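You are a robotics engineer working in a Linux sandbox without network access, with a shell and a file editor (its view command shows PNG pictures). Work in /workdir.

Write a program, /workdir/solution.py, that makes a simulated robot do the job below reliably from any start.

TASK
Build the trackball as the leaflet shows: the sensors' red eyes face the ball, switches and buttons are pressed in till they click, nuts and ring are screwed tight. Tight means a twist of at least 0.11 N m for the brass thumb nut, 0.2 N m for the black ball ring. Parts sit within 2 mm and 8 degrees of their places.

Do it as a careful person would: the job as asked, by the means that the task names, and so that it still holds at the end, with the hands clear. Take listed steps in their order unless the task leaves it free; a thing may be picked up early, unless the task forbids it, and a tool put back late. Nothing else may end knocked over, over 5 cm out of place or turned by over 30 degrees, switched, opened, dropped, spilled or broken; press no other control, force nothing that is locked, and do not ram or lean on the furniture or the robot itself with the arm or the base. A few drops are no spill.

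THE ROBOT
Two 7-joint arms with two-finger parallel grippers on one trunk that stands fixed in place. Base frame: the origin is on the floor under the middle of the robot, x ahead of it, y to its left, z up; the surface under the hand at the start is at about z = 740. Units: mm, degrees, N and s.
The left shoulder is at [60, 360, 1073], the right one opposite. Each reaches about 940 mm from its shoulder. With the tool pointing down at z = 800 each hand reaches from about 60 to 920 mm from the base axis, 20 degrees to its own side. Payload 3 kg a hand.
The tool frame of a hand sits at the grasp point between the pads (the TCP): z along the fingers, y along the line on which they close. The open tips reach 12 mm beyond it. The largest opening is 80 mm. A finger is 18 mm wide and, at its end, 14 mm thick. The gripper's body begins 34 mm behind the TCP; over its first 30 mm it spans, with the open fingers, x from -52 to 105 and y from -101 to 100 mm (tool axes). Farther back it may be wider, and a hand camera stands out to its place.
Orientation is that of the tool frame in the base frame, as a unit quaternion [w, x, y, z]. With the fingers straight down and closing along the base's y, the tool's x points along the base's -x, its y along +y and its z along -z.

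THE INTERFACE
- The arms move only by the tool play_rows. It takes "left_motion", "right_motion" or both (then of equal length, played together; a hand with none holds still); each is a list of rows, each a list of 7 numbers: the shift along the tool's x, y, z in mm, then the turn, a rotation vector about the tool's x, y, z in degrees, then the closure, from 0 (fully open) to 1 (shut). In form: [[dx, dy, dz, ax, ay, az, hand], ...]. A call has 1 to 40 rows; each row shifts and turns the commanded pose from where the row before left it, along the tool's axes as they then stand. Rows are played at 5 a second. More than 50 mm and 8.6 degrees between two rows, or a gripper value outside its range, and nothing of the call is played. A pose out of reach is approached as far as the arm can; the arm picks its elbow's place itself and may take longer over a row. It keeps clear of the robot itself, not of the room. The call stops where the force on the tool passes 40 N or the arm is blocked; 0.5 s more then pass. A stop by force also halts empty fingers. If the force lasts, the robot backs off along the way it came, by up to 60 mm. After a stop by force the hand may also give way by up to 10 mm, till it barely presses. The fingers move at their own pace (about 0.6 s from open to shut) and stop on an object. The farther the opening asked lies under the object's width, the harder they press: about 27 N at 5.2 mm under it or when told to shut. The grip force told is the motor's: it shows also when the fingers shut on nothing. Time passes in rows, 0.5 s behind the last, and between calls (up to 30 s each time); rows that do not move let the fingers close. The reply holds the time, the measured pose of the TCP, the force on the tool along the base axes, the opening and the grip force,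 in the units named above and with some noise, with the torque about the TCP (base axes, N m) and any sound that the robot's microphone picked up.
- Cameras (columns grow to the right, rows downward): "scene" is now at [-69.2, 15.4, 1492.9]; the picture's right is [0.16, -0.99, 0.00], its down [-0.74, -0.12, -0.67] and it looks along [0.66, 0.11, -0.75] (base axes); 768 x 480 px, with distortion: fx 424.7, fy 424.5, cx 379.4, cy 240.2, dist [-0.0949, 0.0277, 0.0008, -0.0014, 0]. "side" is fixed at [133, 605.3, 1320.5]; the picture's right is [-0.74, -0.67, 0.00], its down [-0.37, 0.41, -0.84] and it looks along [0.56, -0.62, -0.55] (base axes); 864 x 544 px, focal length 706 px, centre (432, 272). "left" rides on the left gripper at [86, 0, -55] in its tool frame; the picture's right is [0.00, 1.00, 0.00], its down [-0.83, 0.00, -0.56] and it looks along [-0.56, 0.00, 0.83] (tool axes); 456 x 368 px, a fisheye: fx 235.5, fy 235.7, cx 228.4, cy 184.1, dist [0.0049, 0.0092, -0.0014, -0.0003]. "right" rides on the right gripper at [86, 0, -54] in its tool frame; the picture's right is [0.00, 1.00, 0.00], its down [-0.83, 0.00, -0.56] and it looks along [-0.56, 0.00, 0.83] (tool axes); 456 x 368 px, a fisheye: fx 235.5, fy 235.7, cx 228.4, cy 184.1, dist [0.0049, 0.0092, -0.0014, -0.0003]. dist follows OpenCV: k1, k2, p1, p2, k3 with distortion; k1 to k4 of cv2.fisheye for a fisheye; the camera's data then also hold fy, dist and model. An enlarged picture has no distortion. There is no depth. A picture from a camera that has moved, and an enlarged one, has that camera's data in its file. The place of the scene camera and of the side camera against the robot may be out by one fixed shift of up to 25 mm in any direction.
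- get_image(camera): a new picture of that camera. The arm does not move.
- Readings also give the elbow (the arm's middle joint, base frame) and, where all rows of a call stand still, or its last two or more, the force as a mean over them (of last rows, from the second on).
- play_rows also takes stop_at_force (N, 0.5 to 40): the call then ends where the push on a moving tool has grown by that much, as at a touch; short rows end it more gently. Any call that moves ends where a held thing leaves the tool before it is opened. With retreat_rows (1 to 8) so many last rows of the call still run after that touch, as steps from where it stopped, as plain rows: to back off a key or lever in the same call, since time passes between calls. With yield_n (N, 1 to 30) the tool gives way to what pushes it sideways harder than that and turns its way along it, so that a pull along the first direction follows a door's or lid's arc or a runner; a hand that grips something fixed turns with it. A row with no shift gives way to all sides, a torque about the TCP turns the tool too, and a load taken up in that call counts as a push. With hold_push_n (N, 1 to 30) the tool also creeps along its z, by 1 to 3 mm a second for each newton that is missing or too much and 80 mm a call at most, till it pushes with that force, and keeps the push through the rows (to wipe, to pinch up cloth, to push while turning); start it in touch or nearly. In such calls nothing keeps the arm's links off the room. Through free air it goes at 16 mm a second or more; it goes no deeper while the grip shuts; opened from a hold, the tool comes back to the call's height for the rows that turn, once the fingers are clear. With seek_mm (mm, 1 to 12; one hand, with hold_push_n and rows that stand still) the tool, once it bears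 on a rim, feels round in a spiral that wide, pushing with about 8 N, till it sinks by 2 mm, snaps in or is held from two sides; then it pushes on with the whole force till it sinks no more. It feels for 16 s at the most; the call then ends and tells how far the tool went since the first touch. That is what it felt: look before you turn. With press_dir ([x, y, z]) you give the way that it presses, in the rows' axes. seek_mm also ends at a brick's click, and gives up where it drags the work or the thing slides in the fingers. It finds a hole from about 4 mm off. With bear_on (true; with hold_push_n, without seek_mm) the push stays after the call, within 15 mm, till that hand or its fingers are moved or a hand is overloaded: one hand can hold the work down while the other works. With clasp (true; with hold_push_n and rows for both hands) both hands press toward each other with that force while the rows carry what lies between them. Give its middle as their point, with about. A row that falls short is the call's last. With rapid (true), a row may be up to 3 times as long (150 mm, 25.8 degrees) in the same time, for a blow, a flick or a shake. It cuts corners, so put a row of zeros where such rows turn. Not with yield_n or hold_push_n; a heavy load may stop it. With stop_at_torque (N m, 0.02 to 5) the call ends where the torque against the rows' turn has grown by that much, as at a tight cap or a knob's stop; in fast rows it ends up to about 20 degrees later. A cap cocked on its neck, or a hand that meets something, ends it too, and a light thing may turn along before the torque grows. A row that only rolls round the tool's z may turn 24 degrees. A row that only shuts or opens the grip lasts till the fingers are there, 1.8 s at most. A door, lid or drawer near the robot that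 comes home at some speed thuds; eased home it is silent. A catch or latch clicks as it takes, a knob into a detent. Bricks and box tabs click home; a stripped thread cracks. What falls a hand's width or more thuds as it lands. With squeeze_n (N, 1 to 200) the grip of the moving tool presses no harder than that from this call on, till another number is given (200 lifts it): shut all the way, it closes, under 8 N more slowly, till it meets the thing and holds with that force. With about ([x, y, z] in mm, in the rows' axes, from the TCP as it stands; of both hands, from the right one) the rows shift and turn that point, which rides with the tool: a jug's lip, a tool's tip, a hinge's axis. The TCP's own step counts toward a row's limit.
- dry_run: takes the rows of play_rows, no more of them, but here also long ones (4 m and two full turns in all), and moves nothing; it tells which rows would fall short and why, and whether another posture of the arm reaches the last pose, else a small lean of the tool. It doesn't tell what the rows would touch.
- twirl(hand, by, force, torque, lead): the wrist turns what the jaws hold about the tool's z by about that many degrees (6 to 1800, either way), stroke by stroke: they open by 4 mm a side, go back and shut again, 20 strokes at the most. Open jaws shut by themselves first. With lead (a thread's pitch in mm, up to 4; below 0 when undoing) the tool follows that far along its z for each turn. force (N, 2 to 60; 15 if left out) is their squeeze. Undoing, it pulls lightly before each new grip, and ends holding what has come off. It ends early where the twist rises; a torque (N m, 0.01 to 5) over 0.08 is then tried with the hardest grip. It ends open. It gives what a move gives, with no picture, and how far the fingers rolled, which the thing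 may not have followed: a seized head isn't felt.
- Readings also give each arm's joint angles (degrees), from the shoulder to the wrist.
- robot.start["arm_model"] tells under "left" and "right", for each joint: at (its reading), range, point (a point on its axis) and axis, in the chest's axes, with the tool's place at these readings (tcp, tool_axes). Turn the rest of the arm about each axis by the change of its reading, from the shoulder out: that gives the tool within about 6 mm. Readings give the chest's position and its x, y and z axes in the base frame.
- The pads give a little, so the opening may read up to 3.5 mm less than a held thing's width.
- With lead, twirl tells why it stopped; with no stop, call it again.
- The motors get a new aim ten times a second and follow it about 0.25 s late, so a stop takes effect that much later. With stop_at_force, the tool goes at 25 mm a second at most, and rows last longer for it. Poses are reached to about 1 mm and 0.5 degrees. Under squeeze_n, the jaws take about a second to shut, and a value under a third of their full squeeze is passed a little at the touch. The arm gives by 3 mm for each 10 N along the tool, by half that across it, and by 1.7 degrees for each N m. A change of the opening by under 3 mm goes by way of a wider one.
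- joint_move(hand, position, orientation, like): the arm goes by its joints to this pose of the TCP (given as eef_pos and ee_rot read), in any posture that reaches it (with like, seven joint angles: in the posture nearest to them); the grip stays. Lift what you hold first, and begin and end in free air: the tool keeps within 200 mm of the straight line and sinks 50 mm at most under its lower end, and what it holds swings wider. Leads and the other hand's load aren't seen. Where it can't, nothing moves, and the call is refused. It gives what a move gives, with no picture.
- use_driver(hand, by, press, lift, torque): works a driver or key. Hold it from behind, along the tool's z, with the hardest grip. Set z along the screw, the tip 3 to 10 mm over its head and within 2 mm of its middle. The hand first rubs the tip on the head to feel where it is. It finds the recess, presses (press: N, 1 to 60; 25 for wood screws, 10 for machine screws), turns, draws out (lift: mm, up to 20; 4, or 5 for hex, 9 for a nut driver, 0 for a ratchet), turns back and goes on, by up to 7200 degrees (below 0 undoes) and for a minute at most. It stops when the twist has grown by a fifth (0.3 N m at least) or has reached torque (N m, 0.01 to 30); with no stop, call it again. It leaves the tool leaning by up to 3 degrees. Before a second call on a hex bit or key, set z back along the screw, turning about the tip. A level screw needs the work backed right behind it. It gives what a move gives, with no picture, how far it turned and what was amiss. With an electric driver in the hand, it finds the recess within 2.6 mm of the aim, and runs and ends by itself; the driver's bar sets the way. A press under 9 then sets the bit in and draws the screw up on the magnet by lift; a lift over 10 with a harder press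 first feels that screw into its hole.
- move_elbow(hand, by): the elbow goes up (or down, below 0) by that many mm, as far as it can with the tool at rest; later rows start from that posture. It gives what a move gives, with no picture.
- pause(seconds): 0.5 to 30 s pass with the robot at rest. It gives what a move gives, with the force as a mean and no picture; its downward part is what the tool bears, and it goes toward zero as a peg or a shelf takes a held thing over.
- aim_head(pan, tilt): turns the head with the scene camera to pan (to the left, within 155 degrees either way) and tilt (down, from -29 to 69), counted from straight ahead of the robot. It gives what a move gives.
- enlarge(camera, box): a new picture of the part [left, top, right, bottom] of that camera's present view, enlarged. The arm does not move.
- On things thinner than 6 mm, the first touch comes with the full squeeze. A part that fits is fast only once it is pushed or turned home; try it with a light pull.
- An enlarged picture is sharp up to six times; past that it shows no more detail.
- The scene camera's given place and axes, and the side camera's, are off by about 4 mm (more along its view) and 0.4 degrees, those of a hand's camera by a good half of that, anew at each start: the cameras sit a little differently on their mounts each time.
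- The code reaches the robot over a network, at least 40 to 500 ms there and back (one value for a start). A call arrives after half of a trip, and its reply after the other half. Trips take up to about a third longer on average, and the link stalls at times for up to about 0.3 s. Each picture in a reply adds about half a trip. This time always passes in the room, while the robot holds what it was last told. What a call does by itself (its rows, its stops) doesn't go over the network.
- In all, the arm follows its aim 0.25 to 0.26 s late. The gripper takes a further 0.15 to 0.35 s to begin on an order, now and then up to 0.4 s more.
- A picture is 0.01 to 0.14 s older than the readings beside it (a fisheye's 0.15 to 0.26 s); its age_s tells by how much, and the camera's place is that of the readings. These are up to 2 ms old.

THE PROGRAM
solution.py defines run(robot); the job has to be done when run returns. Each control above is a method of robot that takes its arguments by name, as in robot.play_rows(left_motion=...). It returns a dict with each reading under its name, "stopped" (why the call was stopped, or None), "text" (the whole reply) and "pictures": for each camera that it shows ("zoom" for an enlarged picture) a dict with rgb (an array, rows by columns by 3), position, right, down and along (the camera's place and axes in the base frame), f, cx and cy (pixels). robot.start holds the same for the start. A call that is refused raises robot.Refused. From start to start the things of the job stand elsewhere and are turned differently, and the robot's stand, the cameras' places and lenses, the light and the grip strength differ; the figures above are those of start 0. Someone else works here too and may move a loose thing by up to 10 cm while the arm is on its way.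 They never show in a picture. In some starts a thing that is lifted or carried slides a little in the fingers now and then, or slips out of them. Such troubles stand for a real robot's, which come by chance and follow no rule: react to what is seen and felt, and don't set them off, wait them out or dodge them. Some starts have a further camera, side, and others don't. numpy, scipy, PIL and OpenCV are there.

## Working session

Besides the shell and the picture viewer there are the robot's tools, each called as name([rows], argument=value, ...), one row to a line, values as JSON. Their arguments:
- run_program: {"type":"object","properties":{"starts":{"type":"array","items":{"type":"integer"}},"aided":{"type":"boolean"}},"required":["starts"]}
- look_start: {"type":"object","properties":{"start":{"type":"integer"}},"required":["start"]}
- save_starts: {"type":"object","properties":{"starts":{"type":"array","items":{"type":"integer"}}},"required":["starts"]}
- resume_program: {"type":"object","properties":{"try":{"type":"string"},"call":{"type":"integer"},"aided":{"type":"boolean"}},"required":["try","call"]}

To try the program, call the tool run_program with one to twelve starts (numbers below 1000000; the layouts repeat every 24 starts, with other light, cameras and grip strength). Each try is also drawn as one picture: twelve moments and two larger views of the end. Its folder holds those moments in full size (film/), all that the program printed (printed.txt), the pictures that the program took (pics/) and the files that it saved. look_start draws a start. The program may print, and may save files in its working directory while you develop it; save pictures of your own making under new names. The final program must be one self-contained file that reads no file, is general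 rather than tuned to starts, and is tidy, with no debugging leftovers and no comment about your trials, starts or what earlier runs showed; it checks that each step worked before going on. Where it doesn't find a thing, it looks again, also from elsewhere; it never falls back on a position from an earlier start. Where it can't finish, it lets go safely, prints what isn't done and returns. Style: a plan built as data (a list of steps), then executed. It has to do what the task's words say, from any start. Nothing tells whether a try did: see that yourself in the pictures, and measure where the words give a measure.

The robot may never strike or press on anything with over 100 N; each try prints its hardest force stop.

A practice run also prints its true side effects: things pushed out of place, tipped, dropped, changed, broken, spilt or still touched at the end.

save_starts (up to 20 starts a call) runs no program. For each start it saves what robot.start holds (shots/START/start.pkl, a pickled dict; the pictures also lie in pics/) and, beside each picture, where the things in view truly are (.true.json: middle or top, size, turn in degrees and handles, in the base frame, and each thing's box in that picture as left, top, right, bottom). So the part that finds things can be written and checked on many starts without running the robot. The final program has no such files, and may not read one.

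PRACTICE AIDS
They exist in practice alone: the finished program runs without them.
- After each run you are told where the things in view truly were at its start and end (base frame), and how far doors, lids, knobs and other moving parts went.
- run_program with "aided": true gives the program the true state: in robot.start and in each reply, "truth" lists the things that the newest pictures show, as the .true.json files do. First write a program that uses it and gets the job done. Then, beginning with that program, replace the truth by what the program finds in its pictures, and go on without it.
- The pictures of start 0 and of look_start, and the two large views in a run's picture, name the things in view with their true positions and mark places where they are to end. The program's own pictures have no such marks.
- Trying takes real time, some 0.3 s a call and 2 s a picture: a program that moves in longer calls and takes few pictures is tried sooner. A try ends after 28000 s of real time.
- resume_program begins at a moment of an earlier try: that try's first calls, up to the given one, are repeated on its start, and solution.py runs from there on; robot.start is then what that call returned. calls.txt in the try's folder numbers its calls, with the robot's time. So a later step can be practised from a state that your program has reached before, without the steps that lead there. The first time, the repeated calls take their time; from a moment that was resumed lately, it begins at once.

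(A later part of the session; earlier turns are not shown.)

```bash
cd /workdir/dev; cat src/e_bench.py src/f_planner.py
```

```text
# ---------------------------------------------------------------- where things are

class Relief:
    """The height of everything on the table, on a grid of 1 mm."""
    CORNER, SIZE = np.array([150, -750]), np.array([1000, 1500])

    def __init__(self, shapes, clutter=0):
        self.heights = np.full(self.SIZE, TABLE_HEIGHT, np.float32)
        self.clutter, self.widened = clutter, {}
        for shape in shapes:
            for points, planes in shape.solids():
                corners = self.cells(points)
                low, high = corners.min(0), corners.max(0) + 1
                inside = np.zeros(high - low, np.uint8)
                cv2.fillConvexPoly(inside, cv2.convexHull((corners - low)[:, ::-1].astype(np.int32)), 1)
                x, y = np.nonzero(inside) + (low + self.CORNER)[:, None]
                top = np.full(len(x), points[:, 2].max())
                for a, b, c, d in planes[planes[:, 2] > 0.2]:
                    top = np.minimum(top, -(a * x + b * y + d) / c)
                cells = tuple((x, y) - self.CORNER[:, None])
                self.heights[cells] = np.maximum(self.heights[cells], top)

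    def cells(self, points):
        return np.round(points[..., :2] - self.CORNER).astype(int).clip(0, self.SIZE - 1)

    def under(self, points, margin=0):
        """The greatest height within a margin of each point. Wide margins also take in the clutter."""
        if margin not in self.widened:
            heights = np.maximum(self.heights, self.clutter) if margin >= 10 else self.heights
            form = cv2.MORPH_ELLIPSE if margin < 7 else cv2.MORPH_RECT
            self.widened[margin] = cv2.dilate(heights, cv2.getStructuringElement(form, (2 * margin + 1,) * 2))
        cells = self.cells(points)
        return self.widened[margin][cells[..., 0], cells[..., 1]]

    def room(self, poses, points, margin):
        """For each pose, how far the points that ride with it stay above the relief."""
        points = moved(np.asarray(poses), points)
        return (points[..., 2] - self.under(points, margin)).min(-1)


@dataclass(eq=False)
class Thing:
    """A loose part, or what may be one. Till it is measured from near by, only its place is known."""
    kind: Kind
    pose: np.ndarray
    score: float = 1
    measured: bool = False

    @property
    def place(self):
        return self.pose[:3, 3]

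    def shape(self):
        if self.measured or not self.kind.colour:
            return self.kind.shape.at(self.pose)
        return Shape([(lathe((self.kind.radius + 2, -10), (self.kind.radius + 2, self.kind.radius)) + self.place,
                       "unseen")])


class Bench:
    """The board, the chassis with the parts fitted so far, the loose parts and the clutter round them."""
    MAT_COLOUR = np.array([122, 160, 146], np.float32)
    PLATE = TABLE_HEIGHT + MAT_THICKNESS + PLATE_HEIGHT

    def __init__(self):
        self.board = self.chassis = None
        self.seated = {}     # for each step whose part is in place, its pose on the chassis
        self.loose = []
        self.doubted = []    # places where a close look found nothing
        self.clutter = np.zeros(Relief.SIZE, np.float32)

    def assembly(self, without=None):
        return CHASSIS.plus([step.kind.shape.at(pose) for step, pose in self.seated.items() if step is not without])

    def shapes(self, without=None):
        """All that stands on the table but one thing, or but the part of one step."""
        return ([BOARD.at(self.board), self.assembly(without).at(self.chassis)]
                + [thing.shape() for thing in self.loose if thing is not without])

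    def relief(self, without=None):
        return Relief(self.shapes(without), self.clutter)

    def scenery(self, thing):
        """What is known well enough to count as hiding parts of a thing."""
        return [HOLDERS.plus([RIMS]).at(self.board), self.assembly().at(self.chassis),
                *(other.shape() for other in self.neighbours(thing) if other.measured)]

    def neighbours(self, thing):
        gap = lambda other: norm(other.place - thing.place) - other.kind.radius - thing.kind.radius
        return sorted((other for other in self.loose if other is not thing and gap(other) < 25), key=gap)

    def on_chassis(self, point):
        return all(abs(inv(self.chassis) @ (*point, 1))[:2] < (79, 51))

    def fits(self, step, pose):
        """Whether a part in this pose sits in a step's seat."""
        off = inv(step.kind.nearest(self.chassis @ step.seat, pose)) @ pose
        return norm(off[:3, 3]) < 1.9 and norm(rotation_vector(off)) < 6.5

    def missing(self, kind):
        return kind.count - sum(step.kind is kind for step in self.seated)

    def level_chassis(self):
        return shift(*self.chassis[:2, 3], self.PLATE) @ turn(Z, heading(self.chassis[:3, 0]))

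    def take_stock(self, mosaics):
        """Finds everything anew in the mosaics of a survey. Tells whether board and chassis were seen."""
        views = [view for view, _ in mosaics]
        if not (self.find_board(views) and self.find_chassis(views)):
            return False
        ground, self.loose = Relief([BOARD.at(self.board), self.assembly().at(self.chassis)]), []
        colours = [self.colours(view, valid) for view, valid in mosaics]
        self.find_clutter(views, colours, ground)
        for kind in KINDS:
            if self.missing(kind):
                guesses = self.spots(kind, views, colours, ground) if kind.colour else self.outlines(kind, views, ground)
                self.keep_best(kind, guesses)
        return True

    def find_board(self, views):
        if self.board is None:
            centres = grid((720, 100, TABLE_HEIGHT + MAT_THICKNESS), (250, 400, 0), 4)
            pose = search(views, HOLDERS, [turn(Z, a) for a in range(-45, 46, 3)], centres, 4, overhead=True)[0]
            fit = refine(views, BOARD, pose, (10, 10, 0.1, 0.02, 0.02, 3), (8, 6, 4, 2, 1.5))
            self.board = fit.pose if fit.quality > 0.3 else None
        return self.board is not None

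    def adjust_board(self, views, thing):
        """Corrects the board's place where close views show its holders."""
        fit = refine(views, HOLDERS, self.board, (1.5, 1.5, 0.01, 0.01, 0.01, 0.05), (3, 2, 1, 0.6), [thing.shape()])
        if fit.quality > 0.55 and fit.matched > 60:
            self.board = fit.pose

    def find_chassis(self, views):
        shape = self.assembly()
        fit_from = lambda pose: refine(views, shape, pose, (10, 10, 0.1, 0.02, 0.02, 3), (8, 6, 4, 2, 1.5))
        fits = [] if self.chassis is None else [fit_from(self.level_chassis())]
        if not fits or fits[0].quality < 0.5:
            centres = moved(self.board, grid((-60, -118, PLATE_HEIGHT), (200, 250, 0), 4))
            fits += map(fit_from, search(views, shape, spins(5), centres, 4, overhead=True)[:3])
        best = max(fits, key=lambda fit: fit.quality)
        if best.quality > 0.35:
            self.chassis = best.pose
        return best.quality > 0.35

    def colours(self, view, valid):
        """Hue, saturation and value, balanced on the mat; black where a loose part can't be seen."""
        mat = valid & view.silhouette([MAT.at(self.board)]) & ~view.silhouette(
            [LEAFLET.at(self.board), CHASSIS.at(self.chassis)])
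        rgb = view.rgb * self.MAT_COLOUR / np.median(view.rgb[mat if mat.any() else valid], axis=0)
        fitted = [step.kind.shape.at(self.chassis @ pose) for step, pose in self.seated.items() if step.kind.colour]
        rgb[~valid | view.silhouette([LEAFLET.at(self.board)]) | view.silhouette(fitted, 3)] = 0
        return cv2.cvtColor(rgb, cv2.COLOR_RGB2HSV)

    def spots(self, kind, views, colours, ground):
        """Guesses at parts of a coloured kind."""
        low, high, palest, darkest = kind.colour
        found = [BALL.shape.at(thing.pose) for thing in self.loose if thing.kind is BALL and kind is NUT]
        size = kind.radius * (1 if kind is BALL else 0.9)
        for view, hsv in zip(views, colours):
            hue, saturation, value = np.moveaxis(hsv, 2, 0)
            mask = ((hue - low) % 360 < high - low) & (saturation > palest) & (value > darkest)
            mask = cv2.morphologyEx(mask.astype(np.uint8), cv2.MORPH_CLOSE, np.ones((7, 7))) > 0
            for pixel, score in zip(*blobs(mask & ~view.silhouette(found, 6), 1.2 * size)):
                place = view.at_height(pixel[None], TABLE_HEIGHT + 3 + size)[0]
                place = view.at_height(pixel[None], min(ground.under(place), self.PLATE + 26) + 0.8 * size)[0]
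                slant = np.cos(np.radians(angle(view.origin - place, Z)))
                yield Thing(kind, shift(*place), score * slant * (0.5 if self.clutter[tuple(ground.cells(place))] else 1))

    def outlines(self, kind, views, ground):
        """Guesses at parts without a clear colour: in their racks, else wherever their outline shows."""
        scenery = [BOARD.at(self.board)]
        step = max(2, kind.radius / 25)

        def guess(view, pose):
            fit = refine([view], kind.shape, pose, (5, 5, 1, 2, 2, 5), (2 * step, 1.5 * step, step, 1), scenery, spacing=3)
            return Thing(kind, fit.pose, fit.quality)

        racked = [max((guess(view, self.board @ rack) for view in views), key=lambda thing: thing.score)
                  for rack in RACKS.get(kind.name, [])]
        racked = [thing for thing in racked if thing.score > 0.45]
        yield from racked
        if len(racked) < self.missing(kind):
            centres = grid((630, 0, 0), (300, 600, 0), step)
            centres[:, 2] = ground.under(centres) - moved(kind.attitudes[0], kind.shape.points)[:, 2].min()
            taken = [thing.place for thing in racked] + [
                (self.chassis @ pose)[:3, 3] for other, pose in self.seated.items() if other.kind is kind]
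            free = centres[:, 2] < self.PLATE + 30
            for place in taken:
                free &= norm(centres[:, :2] - place[:2], axis=1) > 12
            for view in views:
                near = centres[free & view.shows(view.project(centres))]
                yield from (guess(view, pose) for pose in search([view], kind.shape, kind.attitudes, near, step, True)[:5])

    def keep_best(self, kind, guesses):
        """Keeps as many guesses, well apart, as there are parts of the kind still to be fitted."""
        guesses, kept = list(guesses), []
        for thing in guesses:
            thing.score -= 0.3 * sum(other is kind and norm(thing.place - place) < 15 for other, place in self.doubted)
        for thing in sorted(guesses, key=lambda thing: -thing.score):
            if all(norm((thing.place - other.place)[:2]) > max(13, kind.radius) for other in kept):
                kept.append(thing)
        self.loose += kept[:self.missing(kind)]

    def find_clutter(self, views, colours, ground):
        """Large dark or coloured things beside the board count as heaps to keep away from."""
        for view, hsv in zip(views, colours):
            _, saturation, value = np.moveaxis(hsv, 2, 0)
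            odd = ((value < 105) | (saturation > 0.3)) & ~view.silhouette([MAT.at(self.board)], 5)
            heaps = cv2.morphologyEx(odd.astype(np.uint8), cv2.MORPH_OPEN, np.ones((47, 47))) * (value > 0)
            heaps = cv2.morphologyEx(heaps, cv2.MORPH_OPEN, np.ones((11, 11)))
            pixels = np.argwhere(cv2.morphologyEx(heaps, cv2.MORPH_CLOSE, np.ones((121, 121))))
            if len(pixels):
                cells = ground.cells(view.at_height(pixels[:, ::-1], TABLE_HEIGHT + 20))
                self.clutter[cells[:, 0], cells[:, 1]] = TABLE_HEIGHT + 70


# ---------------------------------------------------------------- choosing grips and paths

BODY_POINTS = HAND_BODY.skin(8)


@lru_cache(maxsize=None)
def finger_points(opening, inner=None):
    return gripper(opening, inner).skin(2.5)


def raised(pose, level):
    return shift(z=max(level - pose[2, 3], 0)) @ pose


@dataclass
class Grasp:
    hand: Hand
    pose: np.ndarray
    width: float
    opening: float
    direct: bool    # whether the part can go straight to its seat in it
    cost: float


class Planner:
    def __init__(self, bench, hands):
        self.bench, self.hands = bench, hands

    def route(self, hand, goal):
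        """Waypoints to a goal: up, across as low as is safe, and down."""
        level = hand.aim[2, 3]
        if self.bench.chassis is not None:
            points = [BODY_POINTS, *(finger_points(round(width)) for width in (hand.width, hand.opening))]
            if hand.load:
                points.append(moved(hand.hold, hand.load.kind.shape.skin(6)))
            across = np.array([hand.aim, *hand.path(hand.aim, goal, 12)])
            level = max(across[:, 2, 3] - self.bench.relief().room(across, np.vstack(points), 10)) + 10
        return [raised(hand.aim, level), raised(goal, level), goal]

    def viewpoint(self, hand, point, height, bearing, subject=None):
        """A free pose from which the camera sees a point, as nearly as may be from a bearing."""
        relief, back = self.bench.relief(subject), unit(np.cross(point - hand.shoulder, Z))
        poses = np.array([shift(*point) @ turn(back, lean) @ spin @ shift(z=height) @ DOWN
                          for lean in (0, 8, 16, 24, 32, 40) for spin in spins(10)])
        sights = (poses @ hand.mount)[:, :3, 3] - point
        lines = point + np.linspace(0.12, 0.6, 12)[:, None, None] * sights
        cost = (angle(sights, (turn(Z, bearing) @ turn(Y, 32))[:3, 2]) + 0.4 * tool_tilt(poses)
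                + 40 * (lines[..., 2] < relief.under(lines)).any(0))
        room = np.minimum(relief.room(poses, BODY_POINTS, 10), relief.room(poses, finger_points(60), 10))
        usable = hand.reaches(poses) & (room > 5)
        if not usable.any():
            raise Setback("no place to look from is free and within reach")
        return poses[usable][cost[usable].argmin()]

    def seating(self, hand, step, hold, width):
        """The best tool pose for bringing a held part to its seat, or None."""
        chassis, relief = self.bench.level_chassis(), self.bench.relief(step)
        poses = np.array([step.kind.nearest(chassis @ step.seat, chassis @ spin @ DOWN @ hold) @ inv(hold)
                          for spin in spins(15)])
        poses[:, 2, 3] += step.short
        fingers = finger_points(round(width + step.slack), round(width))
        usable = (hand.reaches(poses) & (tool_tilt(poses) < 20) & (relief.room(poses, BODY_POINTS, 5) > 3)
                  & (relief.room(poses, fingers, 0) > -1.5))
        cost = sum(-relief.room(poses, fingers, margin).clip(max=1) for margin in (0, 2, 4))
        cost += 0.01 * abs(hand.winding(poses) - (hand.WINDING if step.thread else hand.winding(hand.aim)))
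        return poses[usable][cost[usable].argmin()] if usable.any() else None

    def grasps(self, thing, step=None):
        """The ways to pick a thing up, the best first: to fit it at once, else to set it down better than it lies."""
        relief, found = self.bench.relief(thing), []
        for grip in thing.kind.grips:
            for flip in spins(180):
                straight = inv(grip.pose @ flip @ shift(z=-grip.depth))
                direct = [hand for hand in self.hands
                          if step and grip.fitting and self.seating(hand, step, straight, grip.width) is not None]
                for lean in range(-grip.lean, grip.lean + 1, 6):
                    found += self.leaning_grasps(thing, relief, grip, flip, lean, [] if lean else direct)
        return sorted(found, key=lambda grasp: grasp.cost)

    def leaning_grasps(self, thing, relief, grip, flip, lean, direct):
        """For each hand the best grasp with this grip and lean, if there is one."""
        kind, depth = thing.kind, 3 if lean else grip.depth
        grips = thing.pose @ np.array(spins(15) if kind.is_round else kind.same) @ grip.pose @ flip @ turn(Y, lean)
        grips = grips[(tool_tilt(grips) < 53) & (abs(grips[:, 2, 1]) < (0.3 if lean else 0.6))]
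        if not len(grips):
            return
        poses = grips @ shift(z=-depth)
        body = relief.room(poses, BODY_POINTS, 4) - 3.5
        cost = grip.cost + 0.3 * tool_tilt(poses) - 0.3 * (relief.room(poses, BODY_POINTS, 14) - 8).clip(-40, 0)
        options = []
        for slack, charge in ((16, 0), (10, 5), (6, 15)):
            opening = min(round(grip.width + slack), 80)
            fingers = finger_points(opening, round(grip.width) - 1)
            rise = -np.minimum(body, relief.room(poses, fingers, 1) - 0.9).clip(max=0)
            tight = sum(6 * (relief.room(poses, fingers, margin) + rise < 0) for margin in (2, 4, 6))
            options += [(total, shift(z=up) @ pose, up, opening)
                        for total, pose, up in zip(cost + charge + tight + 2 * rise, poses, rise) if up < 10]
        for hand in self.hands:
            for total, pose, up, opening in sorted(options, key=lambda option: option[0] + self.effort(hand, option[1])):
                x, _, z = (0, 0, depth) - up * pose[2, :3]
                if hand.reaches(pose) and abs(x) < 7.2 and z < 9.6 and abs(x) + z < 15.5:
                    fits = hand in direct and up < 1.2
                    detour = 0 if fits else self.detour(thing, inv(pose) @ thing.pose, grip.width)
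                    yield Grasp(hand, pose, grip.width, opening, fits, total + self.effort(hand, pose) + detour)
                    break

    @staticmethod
    def effort(hand, pose):
        return 0.02 * abs(hand.winding(pose) - hand.winding(hand.aim)) + 0.01 * norm((pose - hand.aim)[:3, 3])

    def detour(self, thing, hold, width):
        """What it costs to set a thing down on the way, by how far from upright it is left."""
        rest = self.rest(thing.kind, hold, width)
        if rest is None:
            return 1000
        tilt = thing.kind.tilt(rest @ hold)
        return 100 + 0.3 * tool_tilt(rest) + (3 * tilt if tilt < 20 else 100 + tilt)

    @staticmethod
    def rest(kind, hold, width):
        """The tool pose that sets a held part down on the origin, as upright as the hand's bulk allows, or None."""
        fingers = gripper(width + 12).points
        for up in kind.rests:
            if kind.is_round and up is Y:
                up = unit(-hold[2, :3] * (1, 1, 0) + 1e-6 * Y)
            pointing = (DOWN @ hold)[:3, :3] @ up
            for left in (0, 4, 8, 12):
                pose = turn(unit(np.cross(pointing, Z)), max(angle(pointing, Z) - left, 0)) @ DOWN
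                pose = shift(*-(pose @ hold)[:2, 3], -moved(pose @ hold, kind.shape.points)[:, 2].min()) @ pose
                if (tool_tilt(pose) < 53 and moved(pose, fingers)[:, 2].min() > 0.6
                        and moved(pose, HAND_BODY.points)[:, 2].min() > 3.5):
                    return pose
        return None

    def places(self, hand):
        """Tool poses that set the load down on a free, flat spot that both hands reach, the best first."""
        kind, relief = hand.load.kind, self.bench.relief()
        rest = self.rest(kind, hand.hold, hand.width)
        if rest is None:
            return []
        spots = moved(self.bench.board, grid((-150, -118, 0), (175, 250, 0), 25))
        spots[:, 2] = relief.under(spots)
        for other in self.hands:
            spots = spots[(norm((spots - other.shoulder)[:, :2], axis=1) < 775) & (abs(spots[:, 1]) < 190)]
        crowding = sum((relief.under(spots, int(kind.radius + margin)) - spots[:, 2]).clip(0, 25) for margin in (20, 45))
        charge = crowding + 0.04 * norm(spots - hand.aim[:3, 3], axis=1)
        best = [i for i in np.argsort(charge) if spots[i, 2] < TABLE_HEIGHT + MAT_THICKNESS + 1][:20]
        poses = np.array([shift(*spots[i]) @ spin @ rest for i in best for spin in spins(15)])
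        cost = np.repeat(charge[best], 24) + [self.effort(hand, pose) for pose in poses]
        outward = np.sum((poses[:, :2, 3] - hand.shoulder[:2]) * poses[:, :2, 2], 1) / 25
        cost += outward.clip(0) - 0.3 * (relief.room(poses, BODY_POINTS, 14) - 3).clip(-40, 0)
        footprint, ground = moved(poses @ hand.hold, kind.shape.points), np.repeat(spots[best, 2], 24)[:, None]
        flat = (relief.under(footprint, 6) < ground + 0.5).all(1) & (relief.under(footprint) > ground - 0.5).all(1)
        usable = (flat & hand.reaches(poses) & (relief.room(poses, BODY_POINTS, 6) > 3)
                  & (relief.room(poses, finger_points(round(hand.width + 12)), 4) > 0))
        return list(poses[usable][np.argsort(cost[usable])])
```

```bash
cd /workdir/dev; cat src/g_assembler.py src/h_plan.py; cat tl.py
```

```text
# ---------------------------------------------------------------- doing the steps

@dataclass(frozen=True)
class Thread:
    run: float        # degrees from the first bite to the seat
    rate: float       # degrees a row while running down
    squeeze: float
    snug: float       # the twist that marks the seat
    tight: float      # the twist that has to be felt at the end
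    beyond: float     # degrees tried after that
    push: float
    lift: float       # how high the fingers rise to go back


@dataclass(frozen=True, eq=False)
class Step:
    name: str
    action: str
    kind: Kind = None
    seat: np.ndarray = None    # the part's pose on the chassis
    entry: float = 0           # how far above that it can first touch
    short: float = 0           # how far above that it is let go, or begins to be screwed
    slack: float = 6           # how much the fingers open to let go
    clicks: bool = False
    thread: Thread = None


class Assembler:
    STANCES = [(640, 230, 1100), (540, 170, 1060), (660, 330, 1040)]
    TRIES = 6

    def __init__(self, robot):
        self.hands = [Hand(robot, side) for side in ("left", "right")]
        self.bench = Bench()
        self.planner = Planner(self.bench, self.hands)
        self.done, self.setbacks = set(), Counter()

    def carry_out(self, plan):
        """Does the first step that isn't done till none is left or one keeps failing. Returns those not done."""
        unsettled = False
        while True:
            step = next((step for step in plan if step not in self.done), None)
            if step is None or self.setbacks[step] >= self.TRIES:
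                break
            try:
                if unsettled:
                    self.recover(step)
                    unsettled = False
                getattr(self, step.action)(step)
                self.done.add(step)
            except Setback as setback:
                print(f"{step.name}: {setback}")
                self.setbacks[step] += 1
                unsettled = True
        self.withdraw()
        return [step for step in plan if step not in self.done]

    def recover(self, step):
        for hand in self.hands:
            self.free(hand)
        if self.bench.chassis is not None:
            self.survey(step)

    def free(self, hand):
        """Empties a hand, setting down what it carries, and takes it off the work."""
        if hand.load and hand.width > 3:
            hand.lift(30)
            self.put_down(hand)
        elif hand.aim[2, 3] < self.bench.PLATE + 80:
            hand.let_go(4 * (hand.opening == 0))
            hand.lift(50)
        hand.load = None

    def withdraw(self):
        for hand in self.hands:
            try:
                self.free(hand)
                self.park(hand)
            except Setback as setback:
                print(f"clearing the {hand.side} hand: {setback}")

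    # Getting about and looking

    def park(self, hand):
        place = shift(420, 420 * hand.sign, 960) @ DOWN
        if norm((hand.aim - place)[:3, 3]) > 10:
            hand.go(*self.planner.route(hand, place))

    def travel(self, hand, goal):
        for other in self.hands:
            if other is not hand:
                self.park(other)
        hand.go(*self.planner.route(hand, goal), rest=2)

    def survey(self, step):
        """Looks over the whole table with both hands, from another stance each time that a step is tried."""
        x, y, z = self.STANCES[max(self.setbacks[step] - 1, 0) % len(self.STANCES)]
        for hand in sorted(self.hands, key=lambda hand: hand.aim[1, 3] * hand.sign):
            hand.opening = 70
            hand.go(*self.planner.route(hand, shift(x, y * hand.sign, z) @ turn(Y, 12) @ DOWN), rest=2)
        mosaics = []
        for hand in self.hands:
            if not hand.calibrated:
                hand.calibrate()
            if not hand.calibrated:
                raise Setback(f"the {hand.side} camera does not see its fingers clearly")
            camera = (hand.pose @ hand.mount)[:3, 3]
            drop = camera[2] - TABLE_HEIGHT
            sights = [drop * np.array([ahead, aside, -1]) for ahead in (-0.15, 0.55) for aside in (0.37, -0.37)]
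            mosaics.append(mosaic([hand.look(camera + sight, 0.46 * norm(sight)) for sight in sights]))
        if not self.bench.take_stock(mosaics):
            raise Setback("the board and the chassis are not both to be seen")

    def nearest_hand(self, point):
        """The hand on that side; in the middle, the one that is at work."""
        return min(self.hands, key=lambda hand: max(norm((point - hand.shoulder)[:2]), 740)
                   + 0.05 * norm(point - hand.aim[:3, 3]))

    def views(self, point, radius, subject):
        """Yields ever more close views of a point, each from another side."""
        hand, views = self.nearest_hand(point), []
        back = heading(hand.shoulder - point)
        first = 1 if hand.winding(hand.aim) > 45 * hand.sign else -1
        hand.opening = 60
        for side in (55 * first, -55 * first, -140 * first * (first == hand.sign)):
            self.travel(hand, self.planner.viewpoint(hand, point, max(85, 1.3 * radius), back + side, subject))
            views.append(hand.look(point, radius))
            yield views

    def locate(self, thing):
        """Measures a loose thing from near by. Tells whether it is there."""
        bench, kind = self.bench, thing.kind
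        for views in self.views(thing.place, kind.radius + 22, thing):
            if len(views) > 1:
                fit = recognise(views, kind, thing.place, 13, bench.scenery(thing))
                if fit.quality > (0.78 if len(views) == 2 else 0.62):
                    thing.pose, thing.measured = kind.squared(fit.pose), True
                    bench.adjust_board(views, thing)
                    return True
                if fit.quality < 0.35:
                    break
        bench.doubted.append((kind, thing.place))
        bench.loose.remove(thing)
        return False

    def sight_chassis(self, views, rough, scenery=(), without=None):
        """Measures where the chassis is now; it slides at a light touch."""
        doubt, reaches = ((4, 4, 0.5, 0.2, 0.2, 3), (6, 4, 2, 1, 0.6, 0.6)) if rough else (
            (0.8, 0.8, 0.5, 0.15, 0.15, 0.5), (1.5, 1, 0.6, 0.6))
        fit = refine(views, self.bench.assembly(without), self.bench.level_chassis(), doubt, reaches, scenery)
        if fit.quality > 0.45:
            self.bench.chassis = fit.pose
        elif rough:
            raise Setback("the chassis is not where it was")

    def sight_load(self, hand, view, scenery=()):
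        """Measures how the load sits in the fingers, where it may have slid or swung. Tells whether it was seen."""
        if hand.width < 3:
            raise Setback(f"the {hand.load.kind.name} is no longer in the fingers")
        tool, fits = hand.pose, []
        for slide, swung in ((0, 0), (4, 0), (0, 15), (0, -15), (4, 15), (4, -15), (8, 0), (0, 30), (0, -30)):
            pose = shift(z=-slide) @ tool @ about(6 * Z, turn(Y, swung)) @ hand.hold
            fits.append(refine([view], hand.load.kind.shape, pose, (1.5, 0.4, 1, 1, 5, 1.5), (3, 2, 1, 0.6, 0.6),
                               scenery, tool[:3, :3], spacing=5))
            if fits[-1].quality > 0.75:
                break
        best = max(fits, key=lambda fit: fit.quality)
        if best.quality > 0.5:
            hand.hold = inv(tool) @ best.pose
        return best.quality > 0.5

    # Handling loose parts

    def find(self, step):
        """A loose part for a step, measured. One that lies on the chassis comes first."""
        seat = (self.bench.chassis @ step.seat)[:3, 3]
        things = [thing for thing in self.bench.loose if thing.kind is step.kind]
        if not things:
            raise Setback(f"no loose {step.kind.name} is to be seen")
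        thing = min(things, key=lambda thing: norm(thing.place - seat) + 300 * (thing.score < 0.55)
                    - 500 * self.bench.on_chassis(thing.place))
        if not self.locate(thing):
            raise Setback(f"a close look shows no {step.kind.name} at {thing.place.round()}")
        return thing

    def choose_grasp(self, thing, step=None):
        """The best way to pick a thing up, or None. Its neighbours are measured first if they are in the way."""
        grasps = self.planner.grasps(thing, step)
        if not grasps or grasps[0].cost > 25:
            unsure = [other for other in self.bench.neighbours(thing) if not other.measured]
            for other in unsure:
                self.locate(other)
            grasps = self.planner.grasps(thing, step) if unsure else grasps
        for grasp in grasps[:25]:
            if grasp.cost < 1000 and (tool_tilt(grasp.pose) < 25 or grasp.hand.can_get_to(
                    self.planner.route(grasp.hand, grasp.pose))):
                return grasp
        return None

    def pick(self, thing, grasp):
        """Takes a thing in the fingers. Tells whether it can be seen there."""
        hand, kind = grasp.hand, thing.kind
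        hand.opening = grasp.opening
        self.travel(hand, shift(z=32) @ grasp.pose)
        fit = refine([hand.look(thing.place, kind.radius + 15)], kind.shape, thing.pose, (1.5, 1.5, 0.2, 0.5, 0.5, 2),
                     (3, 2, 1, 0.6), self.bench.scenery(thing))
        if fit.quality < 0.45 or norm(fit.pose[:3, 3] - thing.place) > 3:
            raise Setback(f"the {kind.name} is no longer where it was")
        goal = shift(*fit.pose[:3, 3] - thing.place) @ grasp.pose
        hand.go(shift(z=18) @ goal)
        hand.move(goal, step=4, stop_at_force=6)
        if hand.pose[2, 3] > goal[2, 3] + 3:
            raise Setback(f"the hand met something {hand.pose[2, 3] - goal[2, 3]:.0f} mm above the {kind.name}")
        hand.set_fingers(0)
        if hand.width < 3 or (grasp.direct and abs(hand.width + 1 - grasp.width) > 3):
            raise Setback(f"the fingers shut to {hand.width:.1f} mm on the {kind.name}")
        self.bench.loose.remove(thing)
        hand.load, hand.hold = thing, inv(hand.pose) @ fit.pose
        hand.hold[1, 3] = (inv(grasp.pose) @ thing.pose)[1, 3]
        hand.lift(35, rest=2)
        return self.sight_load(hand, hand.look((hand.pose @ hand.hold)[:3, 3], kind.radius + 15))

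    def put_down(self, hand):
        thing = hand.load
        place = next((pose for pose in self.planner.places(hand)[:25]
                      if tool_tilt(pose) < 25 or hand.can_get_to(self.planner.route(hand, pose))), None)
        place = thing.pose @ inv(hand.hold) if place is None else place
        self.travel(hand, shift(z=14) @ place)
        hand.move(shift(z=-2) @ place, step=2, stop_at_force=4)
        thing.pose, thing.measured = hand.pose @ hand.hold, False
        self.bench.loose.append(thing)
        hand.let_go(12)
        hand.lift(45)

    def fetch(self, step):
        """Returns a hand that holds the step's part fit to go in, or None if the part lies in its seat already.

        A part that lies badly is turned by setting it down and taking it again; one that is hemmed in is freed first.
        """
        for _ in range(6):
            thing = self.find(step)
            if self.bench.fits(step, thing.pose):
                self.bench.loose.remove(thing)
                return None
            grasp = self.choose_grasp(thing, step)
            for neighbour in self.bench.neighbours(thing):
                if grasp is None:
                    thing, grasp = neighbour, self.choose_grasp(neighbour)
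            if grasp is None:
                raise Setback(f"there is no room to grip the {step.kind.name}")
            hand = grasp.hand
            if self.pick(thing, grasp) and grasp.direct and self.planner.seating(
                    hand, step, hand.hold, hand.width) is not None:
                return hand
            self.put_down(hand)
        raise Setback(f"the {step.kind.name} can't be brought into a grip that fits")

    # Fitting

    def fit(self, step):
        """Brings a part to its seat, makes it fast and looks that it sits well."""
        hand = None
        if step not in self.bench.seated:
            hand = self.fetch(step)
            if hand:
                self.insert(hand, step)
            self.bench.seated[step] = step.seat
        if step.thread:
            hand = self.screw(hand or self.come_over(step), step)
        if hand:
            hand.let_go(step.slack)
            hand.lift(50, rest=2)
        if step.clicks and not (hand and hand.clicked):
            hand = self.press(hand or self.come_over(step), step)
        self.confirm(step, hand)

    def tool_at_seat(self, hand, step):
        part = step.kind.nearest(self.bench.chassis @ step.seat, hand.pose @ hand.hold)
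        return part @ inv(hand.hold)

    def line_up(self, hand, step, rough):
        """Sees the held part and the chassis in one picture. Returns the tool pose that puts the part in its seat."""
        part = hand.pose @ hand.hold
        view = hand.look((part[:3, 3] + (self.bench.chassis @ step.seat)[:3, 3]) / 2, 75 if rough else step.kind.radius + 40)
        seen = self.sight_load(hand, view, [self.bench.assembly().at(self.bench.chassis)])
        if not seen and rough:
            raise Setback(f"the {step.kind.name} has shifted in the fingers")
        self.sight_chassis([view], rough, [step.kind.shape.at(hand.pose @ hand.hold)])
        goal = self.tool_at_seat(hand, step)
        if tool_tilt(goal) > 22:
            raise Setback(f"the {step.kind.name} has swung in the fingers")
        return goal

    def insert(self, hand, step):
        self.travel(hand, shift(z=step.entry + 30) @ self.planner.seating(hand, step, hand.hold, hand.width))
        goal, hand.clicked = self.line_up(hand, step, rough=True), False
        hand.go(shift(z=hand.aim[2, 3] - goal[2, 3]) @ goal)
        for _ in range(3):
            hand.move(shift(z=step.entry + 3) @ goal, step=5, rest=2, stop_at_force=6)
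            goal = self.line_up(hand, step, rough=False)
            for _ in range(3):
                if norm((hand.pose - goal)[:2, 3]) > 0.35:
                    hand.aim = hand.pose
                    hand.move(shift(z=max(hand.pose[2, 3] - goal[2, 3], step.entry + 2)) @ goal, rest=1)
            gap = lambda: hand.pose[2, 3] - goal[2, 3] - step.short
            hand.move(shift(z=-gap() - 1.5) @ hand.aim, step=2, stop_at_force=5)
            if gap() > 2:
                hand.move(hand.aim, rest=4, hold_push_n=8, seek_mm=3)
            if hand.width < 3:
                raise Setback(f"the {step.kind.name} is no longer in the fingers")
            if gap() <= 2:
                break
            print(f"{step.name}: it stopped {gap():.1f} mm short of its seat")
        else:
            raise Setback(f"the {step.kind.name} does not go in")
        if step.clicks and not hand.clicked:
            hand.move(shift(z=-7) @ hand.aim, step=1.5, stop_at_force=12)
        hand.load = hand.hold = None

    def come_over(self, step):
        """Brings an empty hand over a part that is in its seat."""
        grip = step.kind.grips[0]
        hold, point = inv(grip.pose @ shift(z=-grip.depth)), (self.bench.chassis @ step.seat)[:3, 3]
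        hand = self.nearest_hand(point)
        pose = self.planner.seating(hand, step, hold, grip.width)
        if pose is None:
            raise Setback(f"the {step.kind.name} can't be reached in its seat")
        hand.opening = grip.width + step.slack
        self.travel(hand, shift(z=50) @ pose)
        self.sight_chassis([hand.look(point, 75)], rough=True)
        return hand

    def press(self, hand, step):
        """Presses a part in with the tips of the shut fingers till it clicks, or shows that it is home."""
        top = (self.bench.chassis @ step.seat)[:3, 3] + (step.kind.shape.points[:, 2].max() + 12) * Z
        touching = shift(*top) @ turn(Z, tool_yaw(hand.aim)) @ DOWN
        hand.set_fingers(0)
        hand.go(shift(z=12) @ touching)
        for force in (10, 22):
            if not hand.clicked:
                hand.move(shift(z=-10) @ touching, step=2, stop_at_force=force)
        gap = hand.pose[2, 3] - top[2]
        hand.lift(50, rest=2)
        if not hand.clicked and gap > 0.8:
            del self.bench.seated[step]
            raise Setback(f"no click, and the {step.kind.name} stands {gap:.1f} mm high")
        return hand

    def take_hold(self, hand, step):
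        """Opens the fingers and winds the wrist back for a new stroke on a part that is on its thread."""
        grip = step.kind.grips[0]
        place = (self.bench.chassis @ step.seat @ grip.pose @ shift(z=-grip.depth))[:3, 3]
        yaws = hand.middle_yaw(shift(*place)) + np.arange(hand.WINDING, 0, -5)
        poses = np.array([shift(*place) @ turn(Z, yaw) @ DOWN for yaw in yaws])
        room = self.bench.relief(step).room(poses, finger_points(round(grip.width + step.slack)), 2)
        goal = poses[np.argmax(room.clip(max=0))]
        hand.set_fingers(grip.width + step.slack)
        if step.thread.lift:
            hand.lift(step.thread.lift)
        hand.roll(hand.winding(hand.aim) - hand.winding(goal))
        if hand.move(raised(goal, hand.aim[2, 3]), goal, step=8, stop_at_force=8) and hand.pose[2, 3] > place[2] + 2:
            raise Setback(f"the fingers met something above the {step.kind.name}")

    def turn_till(self, hand, step, torque, most, rate, squeeze, push):
        """Turns a part stroke by stroke till the twist reaches a torque. Returns the degrees turned, or None."""
        turned = 0
        while turned < most:
            if hand.opening > 0 or hand.winding(hand.aim) < 30 - hand.WINDING:
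                self.take_hold(hand, step)
            hand.set_fingers(0, squeeze)
            if abs(hand.width + 1 - step.kind.grips[0].width) > 3:
                del self.bench.seated[step]
                raise Setback(f"the fingers shut to {hand.width:.1f} mm on the {step.kind.name}")
            before = hand.winding(hand.pose)
            stop = hand.roll(min(before + hand.WINDING, most - turned + 1), rate, stop_at_torque=torque, hold_push_n=push)
            turned += before - hand.winding(hand.pose)
            if stop and "torque" in stop:
                return turned
            if stop:
                raise Setback(f"the turning was stopped: {stop}")
        return None

    def screw(self, hand, step):
        thread = step.thread
        if self.turn_till(hand, step, thread.snug, thread.run + 900, thread.rate, thread.squeeze, 4) is None:
            raise Setback(f"the {step.kind.name} turns freely without coming to a seat")
        self.take_hold(hand, step)
        if self.turn_till(hand, step, thread.tight, 200, 3, 200, thread.push) is None:
            raise Setback(f"the twist on the {step.kind.name} does not reach {thread.tight} N m")
        if thread.beyond:
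            hand.roll(thread.beyond, 3, stop_at_torque=thread.tight, hold_push_n=thread.push)
        return hand

    def sits_well(self, step, views):
        bench = self.bench
        fit = refine(views, step.kind.shape, bench.chassis @ step.seat, (1.5, 1.5, 1.5, 3, 3, 3), (3, 2, 1, 0.6, 0.6),
                     [bench.assembly(step).at(bench.chassis)], spacing=5)
        return fit.quality > 0.55 and bench.fits(step, fit.pose)

    def confirm(self, step, hand):
        """Looks at a fitted part from where the hand is and, in doubt, from other sides."""
        point, radius = (self.bench.chassis @ step.seat)[:3, 3], step.kind.radius + 40
        looks = self.views(point, radius, step)
        for views in chain([[hand.look(point, radius)]] if hand else [], looks):
            self.sight_chassis(views, rough=True)
            if self.sits_well(step, views):
                return
        del self.bench.seated[step]
        raise Setback(f"the {step.kind.name} does not sit in its place")

    def inspect(self, _):
        """Looks over the parts that are in view and takes up again the steps whose part is out of place."""
        covered = any(step.kind is COVER for step in self.bench.seated)
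        doubtful = [step for step in self.bench.seated if not covered or step.seat[2, 3] > 20]
        for views in self.views(self.bench.chassis[:3, 3] + 15 * Z, 90, None):
            self.sight_chassis(views[-1:], rough=True)
            doubtful = [step for step in doubtful if not self.sits_well(step, views[-1:])]
            if not doubtful:
                return
        for step in doubtful:
            self.done.remove(step)
            self.confirm(step, None)
            self.done.add(step)


# ---------------------------------------------------------------- the plan

NUT_THREAD = Thread(run=2160, rate=22.5, squeeze=15, snug=0.06, tight=0.13, beyond=30, push=5, lift=0)
RING_THREAD = Thread(run=520, rate=15, squeeze=200, snug=0.1, tight=0.42, beyond=0, push=12, lift=20)

PLAN = [
    Step("find the chassis and the parts", "survey"),
    *(Step(f"roller {n}", "fit", ROLLER, round_ball(bearing, 20.5) @ shift(z=9.6) @ ON_ITS_SIDE, entry=8.8)
      for n, bearing in enumerate((0, 120, 240), 1)),
    *(Step(f"sensor {n}", "fit", SENSOR, round_ball(bearing, 36.9) @ shift(z=10.1) @ turn(Z, -90), entry=8.8)
      for n, bearing in enumerate((60, -60), 1)),
    Step("scroll wheel", "fit", WHEEL, shift(-34, 0, 16.6) @ ON_ITS_SIDE, entry=17.6, slack=8),
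    *(Step(f"switch {n}", "fit", SWITCH, shift(*place, 8.4) @ turn(Z, 90), entry=5.8, short=1, clicks=True)
      for n, place in enumerate(SOCKETS, 1)),
    Step("look over the inside", "inspect"),
    Step("cover", "fit", COVER, shift(z=25.6), entry=9.5, slack=12),
    *(Step(f"thumb nut {n}", "fit", NUT, shift(*place, 34.5), entry=7.3, short=4.3, slack=8, thread=NUT_THREAD)
      for n, place in enumerate(STUDS, 1)),
    Step("ball", "fit", BALL, shift(26, 0, 27), entry=12, short=9.5, slack=9),
    Step("ball ring", "fit", RING, shift(26, 0, 30.5), entry=5, short=1.8, slack=5, thread=RING_THREAD),
    *(Step(f"button {n}", "fit", BUTTON, shift(*place, 27.3), entry=7, short=1.2, slack=8, clicks=True)
      for n, place in enumerate(SOCKETS, 1)),
    Step("look over the trackball", "inspect"),
]


def run(robot):
    left = Assembler(robot).carry_out(PLAN)
    print("Not done: " + ", ".join(step.name for step in left) if left else "The trackball is built.")
import sys, pickle, time; sys.path.insert(0,'/workdir/dev')
from prog import *
np.set_printoptions(precision=2, suppress=True, linewidth=200)
def load(s, run='016'): return pickle.load(open(f'/workdir/runs/{run}_start{s}/log.pkl','rb'))
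def toolpose(e):
    h=e['cam']; q=e['state'][h+'_ee_rot']
    return frame(Rotation.from_quat([*q[1:],q[0]]).as_matrix(), e['state'][h+'_eef_pos'])
def campose(pic):
    R=np.c_[pic['right'],pic['down'],pic['along']]
    return frame(Rotation.from_matrix(R).as_matrix(), pic['position'])
def rawview(e, fix=np.eye(4), blockers=()):
    p=e['pic']; return View(p['rgb'], campose(p)@fix, p['f'], (p['cx']-.5,p['cy']-.5), blockers)
def draw(view, shape, scenery=(), scale=1, spacing=5, im=None, col=(0,0,255)):
    if im is None: im=cv2.resize(np.ascontiguousarray(view.rgb[...,::-1]).clip(0,255).astype(np.uint8),None,fx=scale,fy=scale,interpolation=cv2.INTER_CUBIC)
    P,n,w=outline(view,shape,[*view.blockers,*scenery],spacing)
    if len(P):
        uv=view.project(P); off,ok=find_edges(view,uv,n,w,3); good=ok&(abs(off)<0.8+0.2*view.scale(P))
        for p,g in zip(uv,good): cv2.circle(im,tuple(np.round(((p+.5)*scale-.5)*16).astype(int)),14,(0,255,0) if g else col,-1,cv2.LINE_AA,4)
    return im
def sheet(ims, cols, path='/tmp/m.png', size=None):
    ims=[cv2.resize(i,(size,size),interpolation=cv2.INTER_AREA) if size else i for i in ims]
    while len(ims)%cols: ims.append(ims[0]*0)
    cv2.imwrite(path,np.vstack([np.hstack(ims[i:i+cols]) for i in range(0,len(ims),cols)]))
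def label(im,t): cv2.putText(im,t,(3,16),0,.55,(0,255,255),1,cv2.LINE_AA); return im
def vec(T): return np.r_[T[:3,3],rotation_vector(T)]
def chassis_truth(L):
    w=[t for e in L[:12] for t in e['state'].get('truth',[]) if 'wheel' in t['name']][0]
    return shift(w['centre'][0]-98.7,w['centre'][1]-118,759.4)
def hulldist(uv, pts):
    h=uv[cv2.convexHull(uv.astype(np.float32),returnPoints=False)[:,0]]
    t=np.roll(h,-1,0)-h; L=norm(t,axis=1); ok=L>1e-4; n=t[ok,::-1]*(1,-1)/L[ok,None]
    return (pts@n.T-(h[ok]*n).sum(1)).max(1)
def tune(items, shapefn, x, free, reaches, prior=None, verbose=True):
    """items: list of (view, pose, arg); shapefn(x,arg) -> list of (points,tone). Returns tuned x."""
    x=dict(x)
    for reach in reaches:
        obs=[]
        for v,T,arg in items:
            S=Shape(shapefn(x,arg)).at(T); P,n,w=outline(v,S,v.blockers,5)
            if not len(P): continue
            uv=v.project(P); sc=np.median(v.scale(P)); off,ok=find_edges(v,uv,n,w,max(2.5,reach*sc))
            own=np.argmin([abs(hulldist(v.project(p),uv)) for p in S.solids()],0)
            obs.append((v,T,arg,(uv+n*off[:,None])[ok],own[ok],sc))
        def res(y):
            r=[]
            for v,T,arg,E,own,sc in obs:
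                for k,(p,_) in enumerate(shapefn(y,arg)):
                    if (own==k).any(): r.append(hulldist(v.project(moved(T,p)),E[own==k])/sc)
            return np.concatenate(r)
        r=res(x); J=np.stack([(res({**x,k:x[k]+.02})-r)/.02 for k in free],1); d=np.zeros(len(free))
        for it in range(6):
            q=r+J@d; w=1/(1+(q/max(.15,reach/4))**2)**2; d=d-np.linalg.solve((J.T*w)@J+1*np.eye(len(free)),(J.T*w)@q+1*d)
        for k,dd in zip(free,d): x[k]+=dd
        if verbose: print(reach,len(r),'med',np.median(abs(r+J@d)).round(3),{k:round(float(x[k]),2) for k in free})
    return x
def cview(e,s):
    global MOUNTS
    if 'MOUNTS' not in globals(): MOUNTS=pickle.load(open('/workdir/dev/mounts.pkl','rb'))
    p=e['pic']; T=toolpose(e); b=[gripper(e['state'][e['cam']+'_width']).at(T)] if 'gripper' in globals() else []
    return View(p['rgb'],T@MOUNTS[s,e['cam']],p['f'],(p['cx']-.5,p['cy']-.5),b)
def closeups(name, starts=range(12)):
    for s in starts:
        L=load(s)
        for i,e in enumerate(L):
            if e['tag']==name+'0' and i+2<len(L): yield s,[cview(q,s) for q in L[i:i+3]],e['part'],L[i:i+3]
```

```bash
cd /workdir/dev; cat t11.py t12.py t13.py t10.py t8.py; ls ../runs | tr '\n' ' '
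```

```text
from t10 import truths
from tl import *
def mosaics(s):
    L=load(s); return [mosaic([cview(e,s) for e in L if e['tag']=='tile' and e['cam']==h]) for h in ('left','right')],L
if __name__=='__main__':
  ims=[]
  for s in range(12):
    M,L=mosaics(s); V=[m[0] for m in M]; C=chassis_truth(L); t0=time.time()
    p=search(V,HOLDERS,[turn(Z,a) for a in range(-45,46,3)],grid((720,100,747),(250,400,0),4),4,True)[0]
    f=refine(V,BOARD,p,(10,10,.3,.1,.1,3),(8,6,4,2,1.5)); t1=time.time()
    p=search(V,CHASSIS,spins(5),moved(f.pose,grid((-60,-118,12.4),(200,250,0),4)),4,True)[0]
    g=refine(V,CHASSIS,p,(10,10,.3,.1,.1,3),(8,6,4,2,1.5))
    print(s,vec(inv(C@shift(98.7,118,-12.4))@f.pose),round(f.quality,2),vec(inv(C)@g.pose),round(g.quality,2),round(t1-t0,1),round(time.time()-t1,1))
    if s in (5,9): ims+=[draw(v,CHASSIS.at(g.pose),im=draw(v,BOARD.at(f.pose))) for v in V]
  sheet([cv2.resize(i,None,fx=.8,fy=.8,interpolation=cv2.INTER_AREA) for i in ims],2)
from t11 import *
ims=[]
for s in (map(int,sys.argv[1:]) if sys.argv[1:] else range(12)):
    M,L=mosaics(s); T=truths(L); b=Bench(); t0=time.time(); allg={}
    kb=b.keep_best
    def spy(kind,g): g=list(g); allg[kind]=g; kb(kind,g)
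    b.keep_best=spy
    ok=b.take_stock(M); out=[]
    for k in KINDS:
        tt=[np.array(t['centre']) for t in T if t['name'].split()[-1]==k.name and t['centre'][0]<900 and (k.name!='ball' or 'yellow' in t['name'])]
        d=lambda th: min(tt,key=lambda c:norm((c-th.place)[:2]))-th.place
        mine=[th for th in b.loose if th.kind is k]
        false=[th.score for th in allg[k] if norm(d(th)[:2])>14]
        out.append(f"{k.name} "+' '.join(f"{th.score:.2f}/{norm(d(th)[:2]):.0f}/{d(th)[2]:.0f}" for th in mine)+(f" (F{max(false):.2f})" if false else '')+(' MISSING' if len(mine)<k.count else ''))
    print(s,ok,round(time.time()-t0,1),' | '.join(out))
    r=b.relief(); h=np.maximum(r.heights,b.clutter); ims.append(label(cv2.resize(cv2.cvtColor(((h[::-1,::-1]-735)*4).clip(0,255).astype(np.uint8),cv2.COLOR_GRAY2BGR),None,fx=.5,fy=.5,interpolation=cv2.INTER_AREA),str(s)))
sheet(ims[:6],2)
from t11 import *
ims=[]
for s in (9,7,6):
    M,L=mosaics(s); T=truths(L); b=Bench(); b.find_board([m[0] for m in M]); b.find_chassis([m[0] for m in M])
    for t in T:
        if 'nut' in t['name']:
            c=np.array(t['centre']); v,valid=min(M,key=lambda m:norm(m[0].origin-c)); hsv=b.colours(v,valid); x,y=v.project(c).round().astype(int)
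            cr=hsv[y-30:y+30,x-30:x+30]; m=((cr[...,0]>25)&(cr[...,0]<70)&(cr[...,1]>.45)&(cr[...,2]>55))
            a=cv2.cvtColor(cr,cv2.COLOR_HSV2BGR).clip(0,255).astype(np.uint8); bb=a.copy(); bb[m]=(255,0,255); bb[30,30]=0
            ims.append(cv2.resize(np.vstack([a,bb]),None,fx=3,fy=3,interpolation=cv2.INTER_NEAREST))
sheet(ims,9)
from tl import *
out={}
def truths(L):
    seen=[]
    for e in L[:22]:
        for t in e['state'].get('truth',[]):
            if not any(u['name']==t['name'] and norm(np.array(u['centre'])-t['centre'])<15 for u in seen): seen.append(t)
    return seen
if __name__=='__main__':
  for s in range(12):
    L=load(s); T=truths(L); C=chassis_truth(L)[:3,3]
    if s==0: print({t['name']:t['size'] for t in T})
    for h in ('left','right'):
        m=mosaic([cview(e,s) for e in L if e['tag']=='tile' and e['cam']==h])
        pts=grid(C+(40,0,-12),(140,270,0),10); uv=m.project(pts); uv=uv[m.shows(uv)].astype(int); c=m.rgb[uv[:,1],uv[:,0]]; c=c[c.sum(1)>0]
        mat=np.median(c,0); im=m.rgb*(np.array([122,160,146])/mat).astype(np.float32); hsv=cv2.cvtColor(im,cv2.COLOR_RGB2HSV)
        out.setdefault('matraw',[]).append(mat[None])
        for t in T:
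            u=m.project(np.array(t['centre'],float))
            if not m.shows(u,20) or m.rgb[int(u[1]),int(u[0])].sum()==0 or t['centre'][0]>900: continue
            r=int(min(min(t['size'][:2])*.45,40)); x,y=u.round().astype(int); p=hsv[max(y-r,0):y+r+1,max(x-r,0):x+r+1].reshape(-1,3); p=p[p[:,2]>0]
            p[:,0]=(p[:,0]+60)%360-60
            out.setdefault(t['name'],[]).append(np.median(p,0)[None])
        pts=grid(np.array([400,C[1],740]),(30,200,0),10); uv=m.project(pts); uv=uv[m.shows(uv)].astype(int); c=hsv[uv[:,1],uv[:,0]]; out.setdefault('table',[]).append(np.median(c[c[:,2]>0],0)[None])
        pts=grid(C+(40,0,-12),(140,270,0),10); uv=m.project(pts); uv=uv[m.shows(uv)].astype(int); c=hsv[uv[:,1],uv[:,0]]; c=c[(c[:,2]>100)&(abs(c[:,0]-150)<30)]; out.setdefault('mat',[]).append(np.percentile(c,[3,97],axis=0))
  for k,v in out.items():
    v=np.vstack(v); print(k.ljust(26),len(v),*np.percentile(v,[0,10,50,90,100],axis=0).T)
from tl import *
K={k.name:k for k in KINDS}; rng=np.random.default_rng(0)
for name in sys.argv[1:]:
    k=K[name]; ims=[]; t0=time.time(); Q=[]; Dd=[]; A=[]
    for s,V,t,E in closeups(name):
        g=np.array(t['centre'])+rng.uniform(-5,5,3)+((0,0,11) if name=='cover' else 0)
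        b=recognise(V[:2],k,g,12); tilt=angle(b.pose[:3,2],Z); d=b.pose[:3,3]-t['centre']; Q.append(b.quality); Dd.append(d)
        dt=abs(tilt-(90 if name in('roller','wheel') else t['tilt'])); dy=(heading(b.pose[:3,0])-t['yaw']-90*(name=='cover')+90)%180-90 if not k.is_round and t['tilt']<5 else 0
        if name=='sensor' and t['tilt']<5: dy=(heading(b.pose[:3,0])-t['yaw']+180)%360-180
        A.append((dt,dy))
        bad=dt>3 and name!='ball' or b.quality<.7 or abs(d[:2]).max()>1.3 or abs(dy)>2
        if bad: print(name,s,'BAD',d,round(tilt,1),t['tilt'],round(dy,1),round(b.quality,2)); ims+=[label(draw(v,k.shape.at(b.pose)),f'{name}{s} {b.quality:.2f}') for v in V[:2]]
    print(name,len(Q),'q',np.mean(Q).round(2),np.min(Q).round(2),'d',np.median(Dd,0),np.std(Dd,0),'ang',np.sqrt(np.mean(np.square(A),0)),'t',round((time.time()-t0)/len(Q),2))
    if ims: sheet(ims[:8],4,f'/tmp/{name}.png')
002_start0 003_start0 004_start0 005_start0 006_start0 007_start0 008_start0 009_start0 010_start0 011_start0 012_start0 013_start0 014_start0 015_start0 016_start0 016_start1 016_start10 016_start11 016_start2 016_start3 016_start4 016_start5 016_start6 016_start7 016_start8 016_start9 
```

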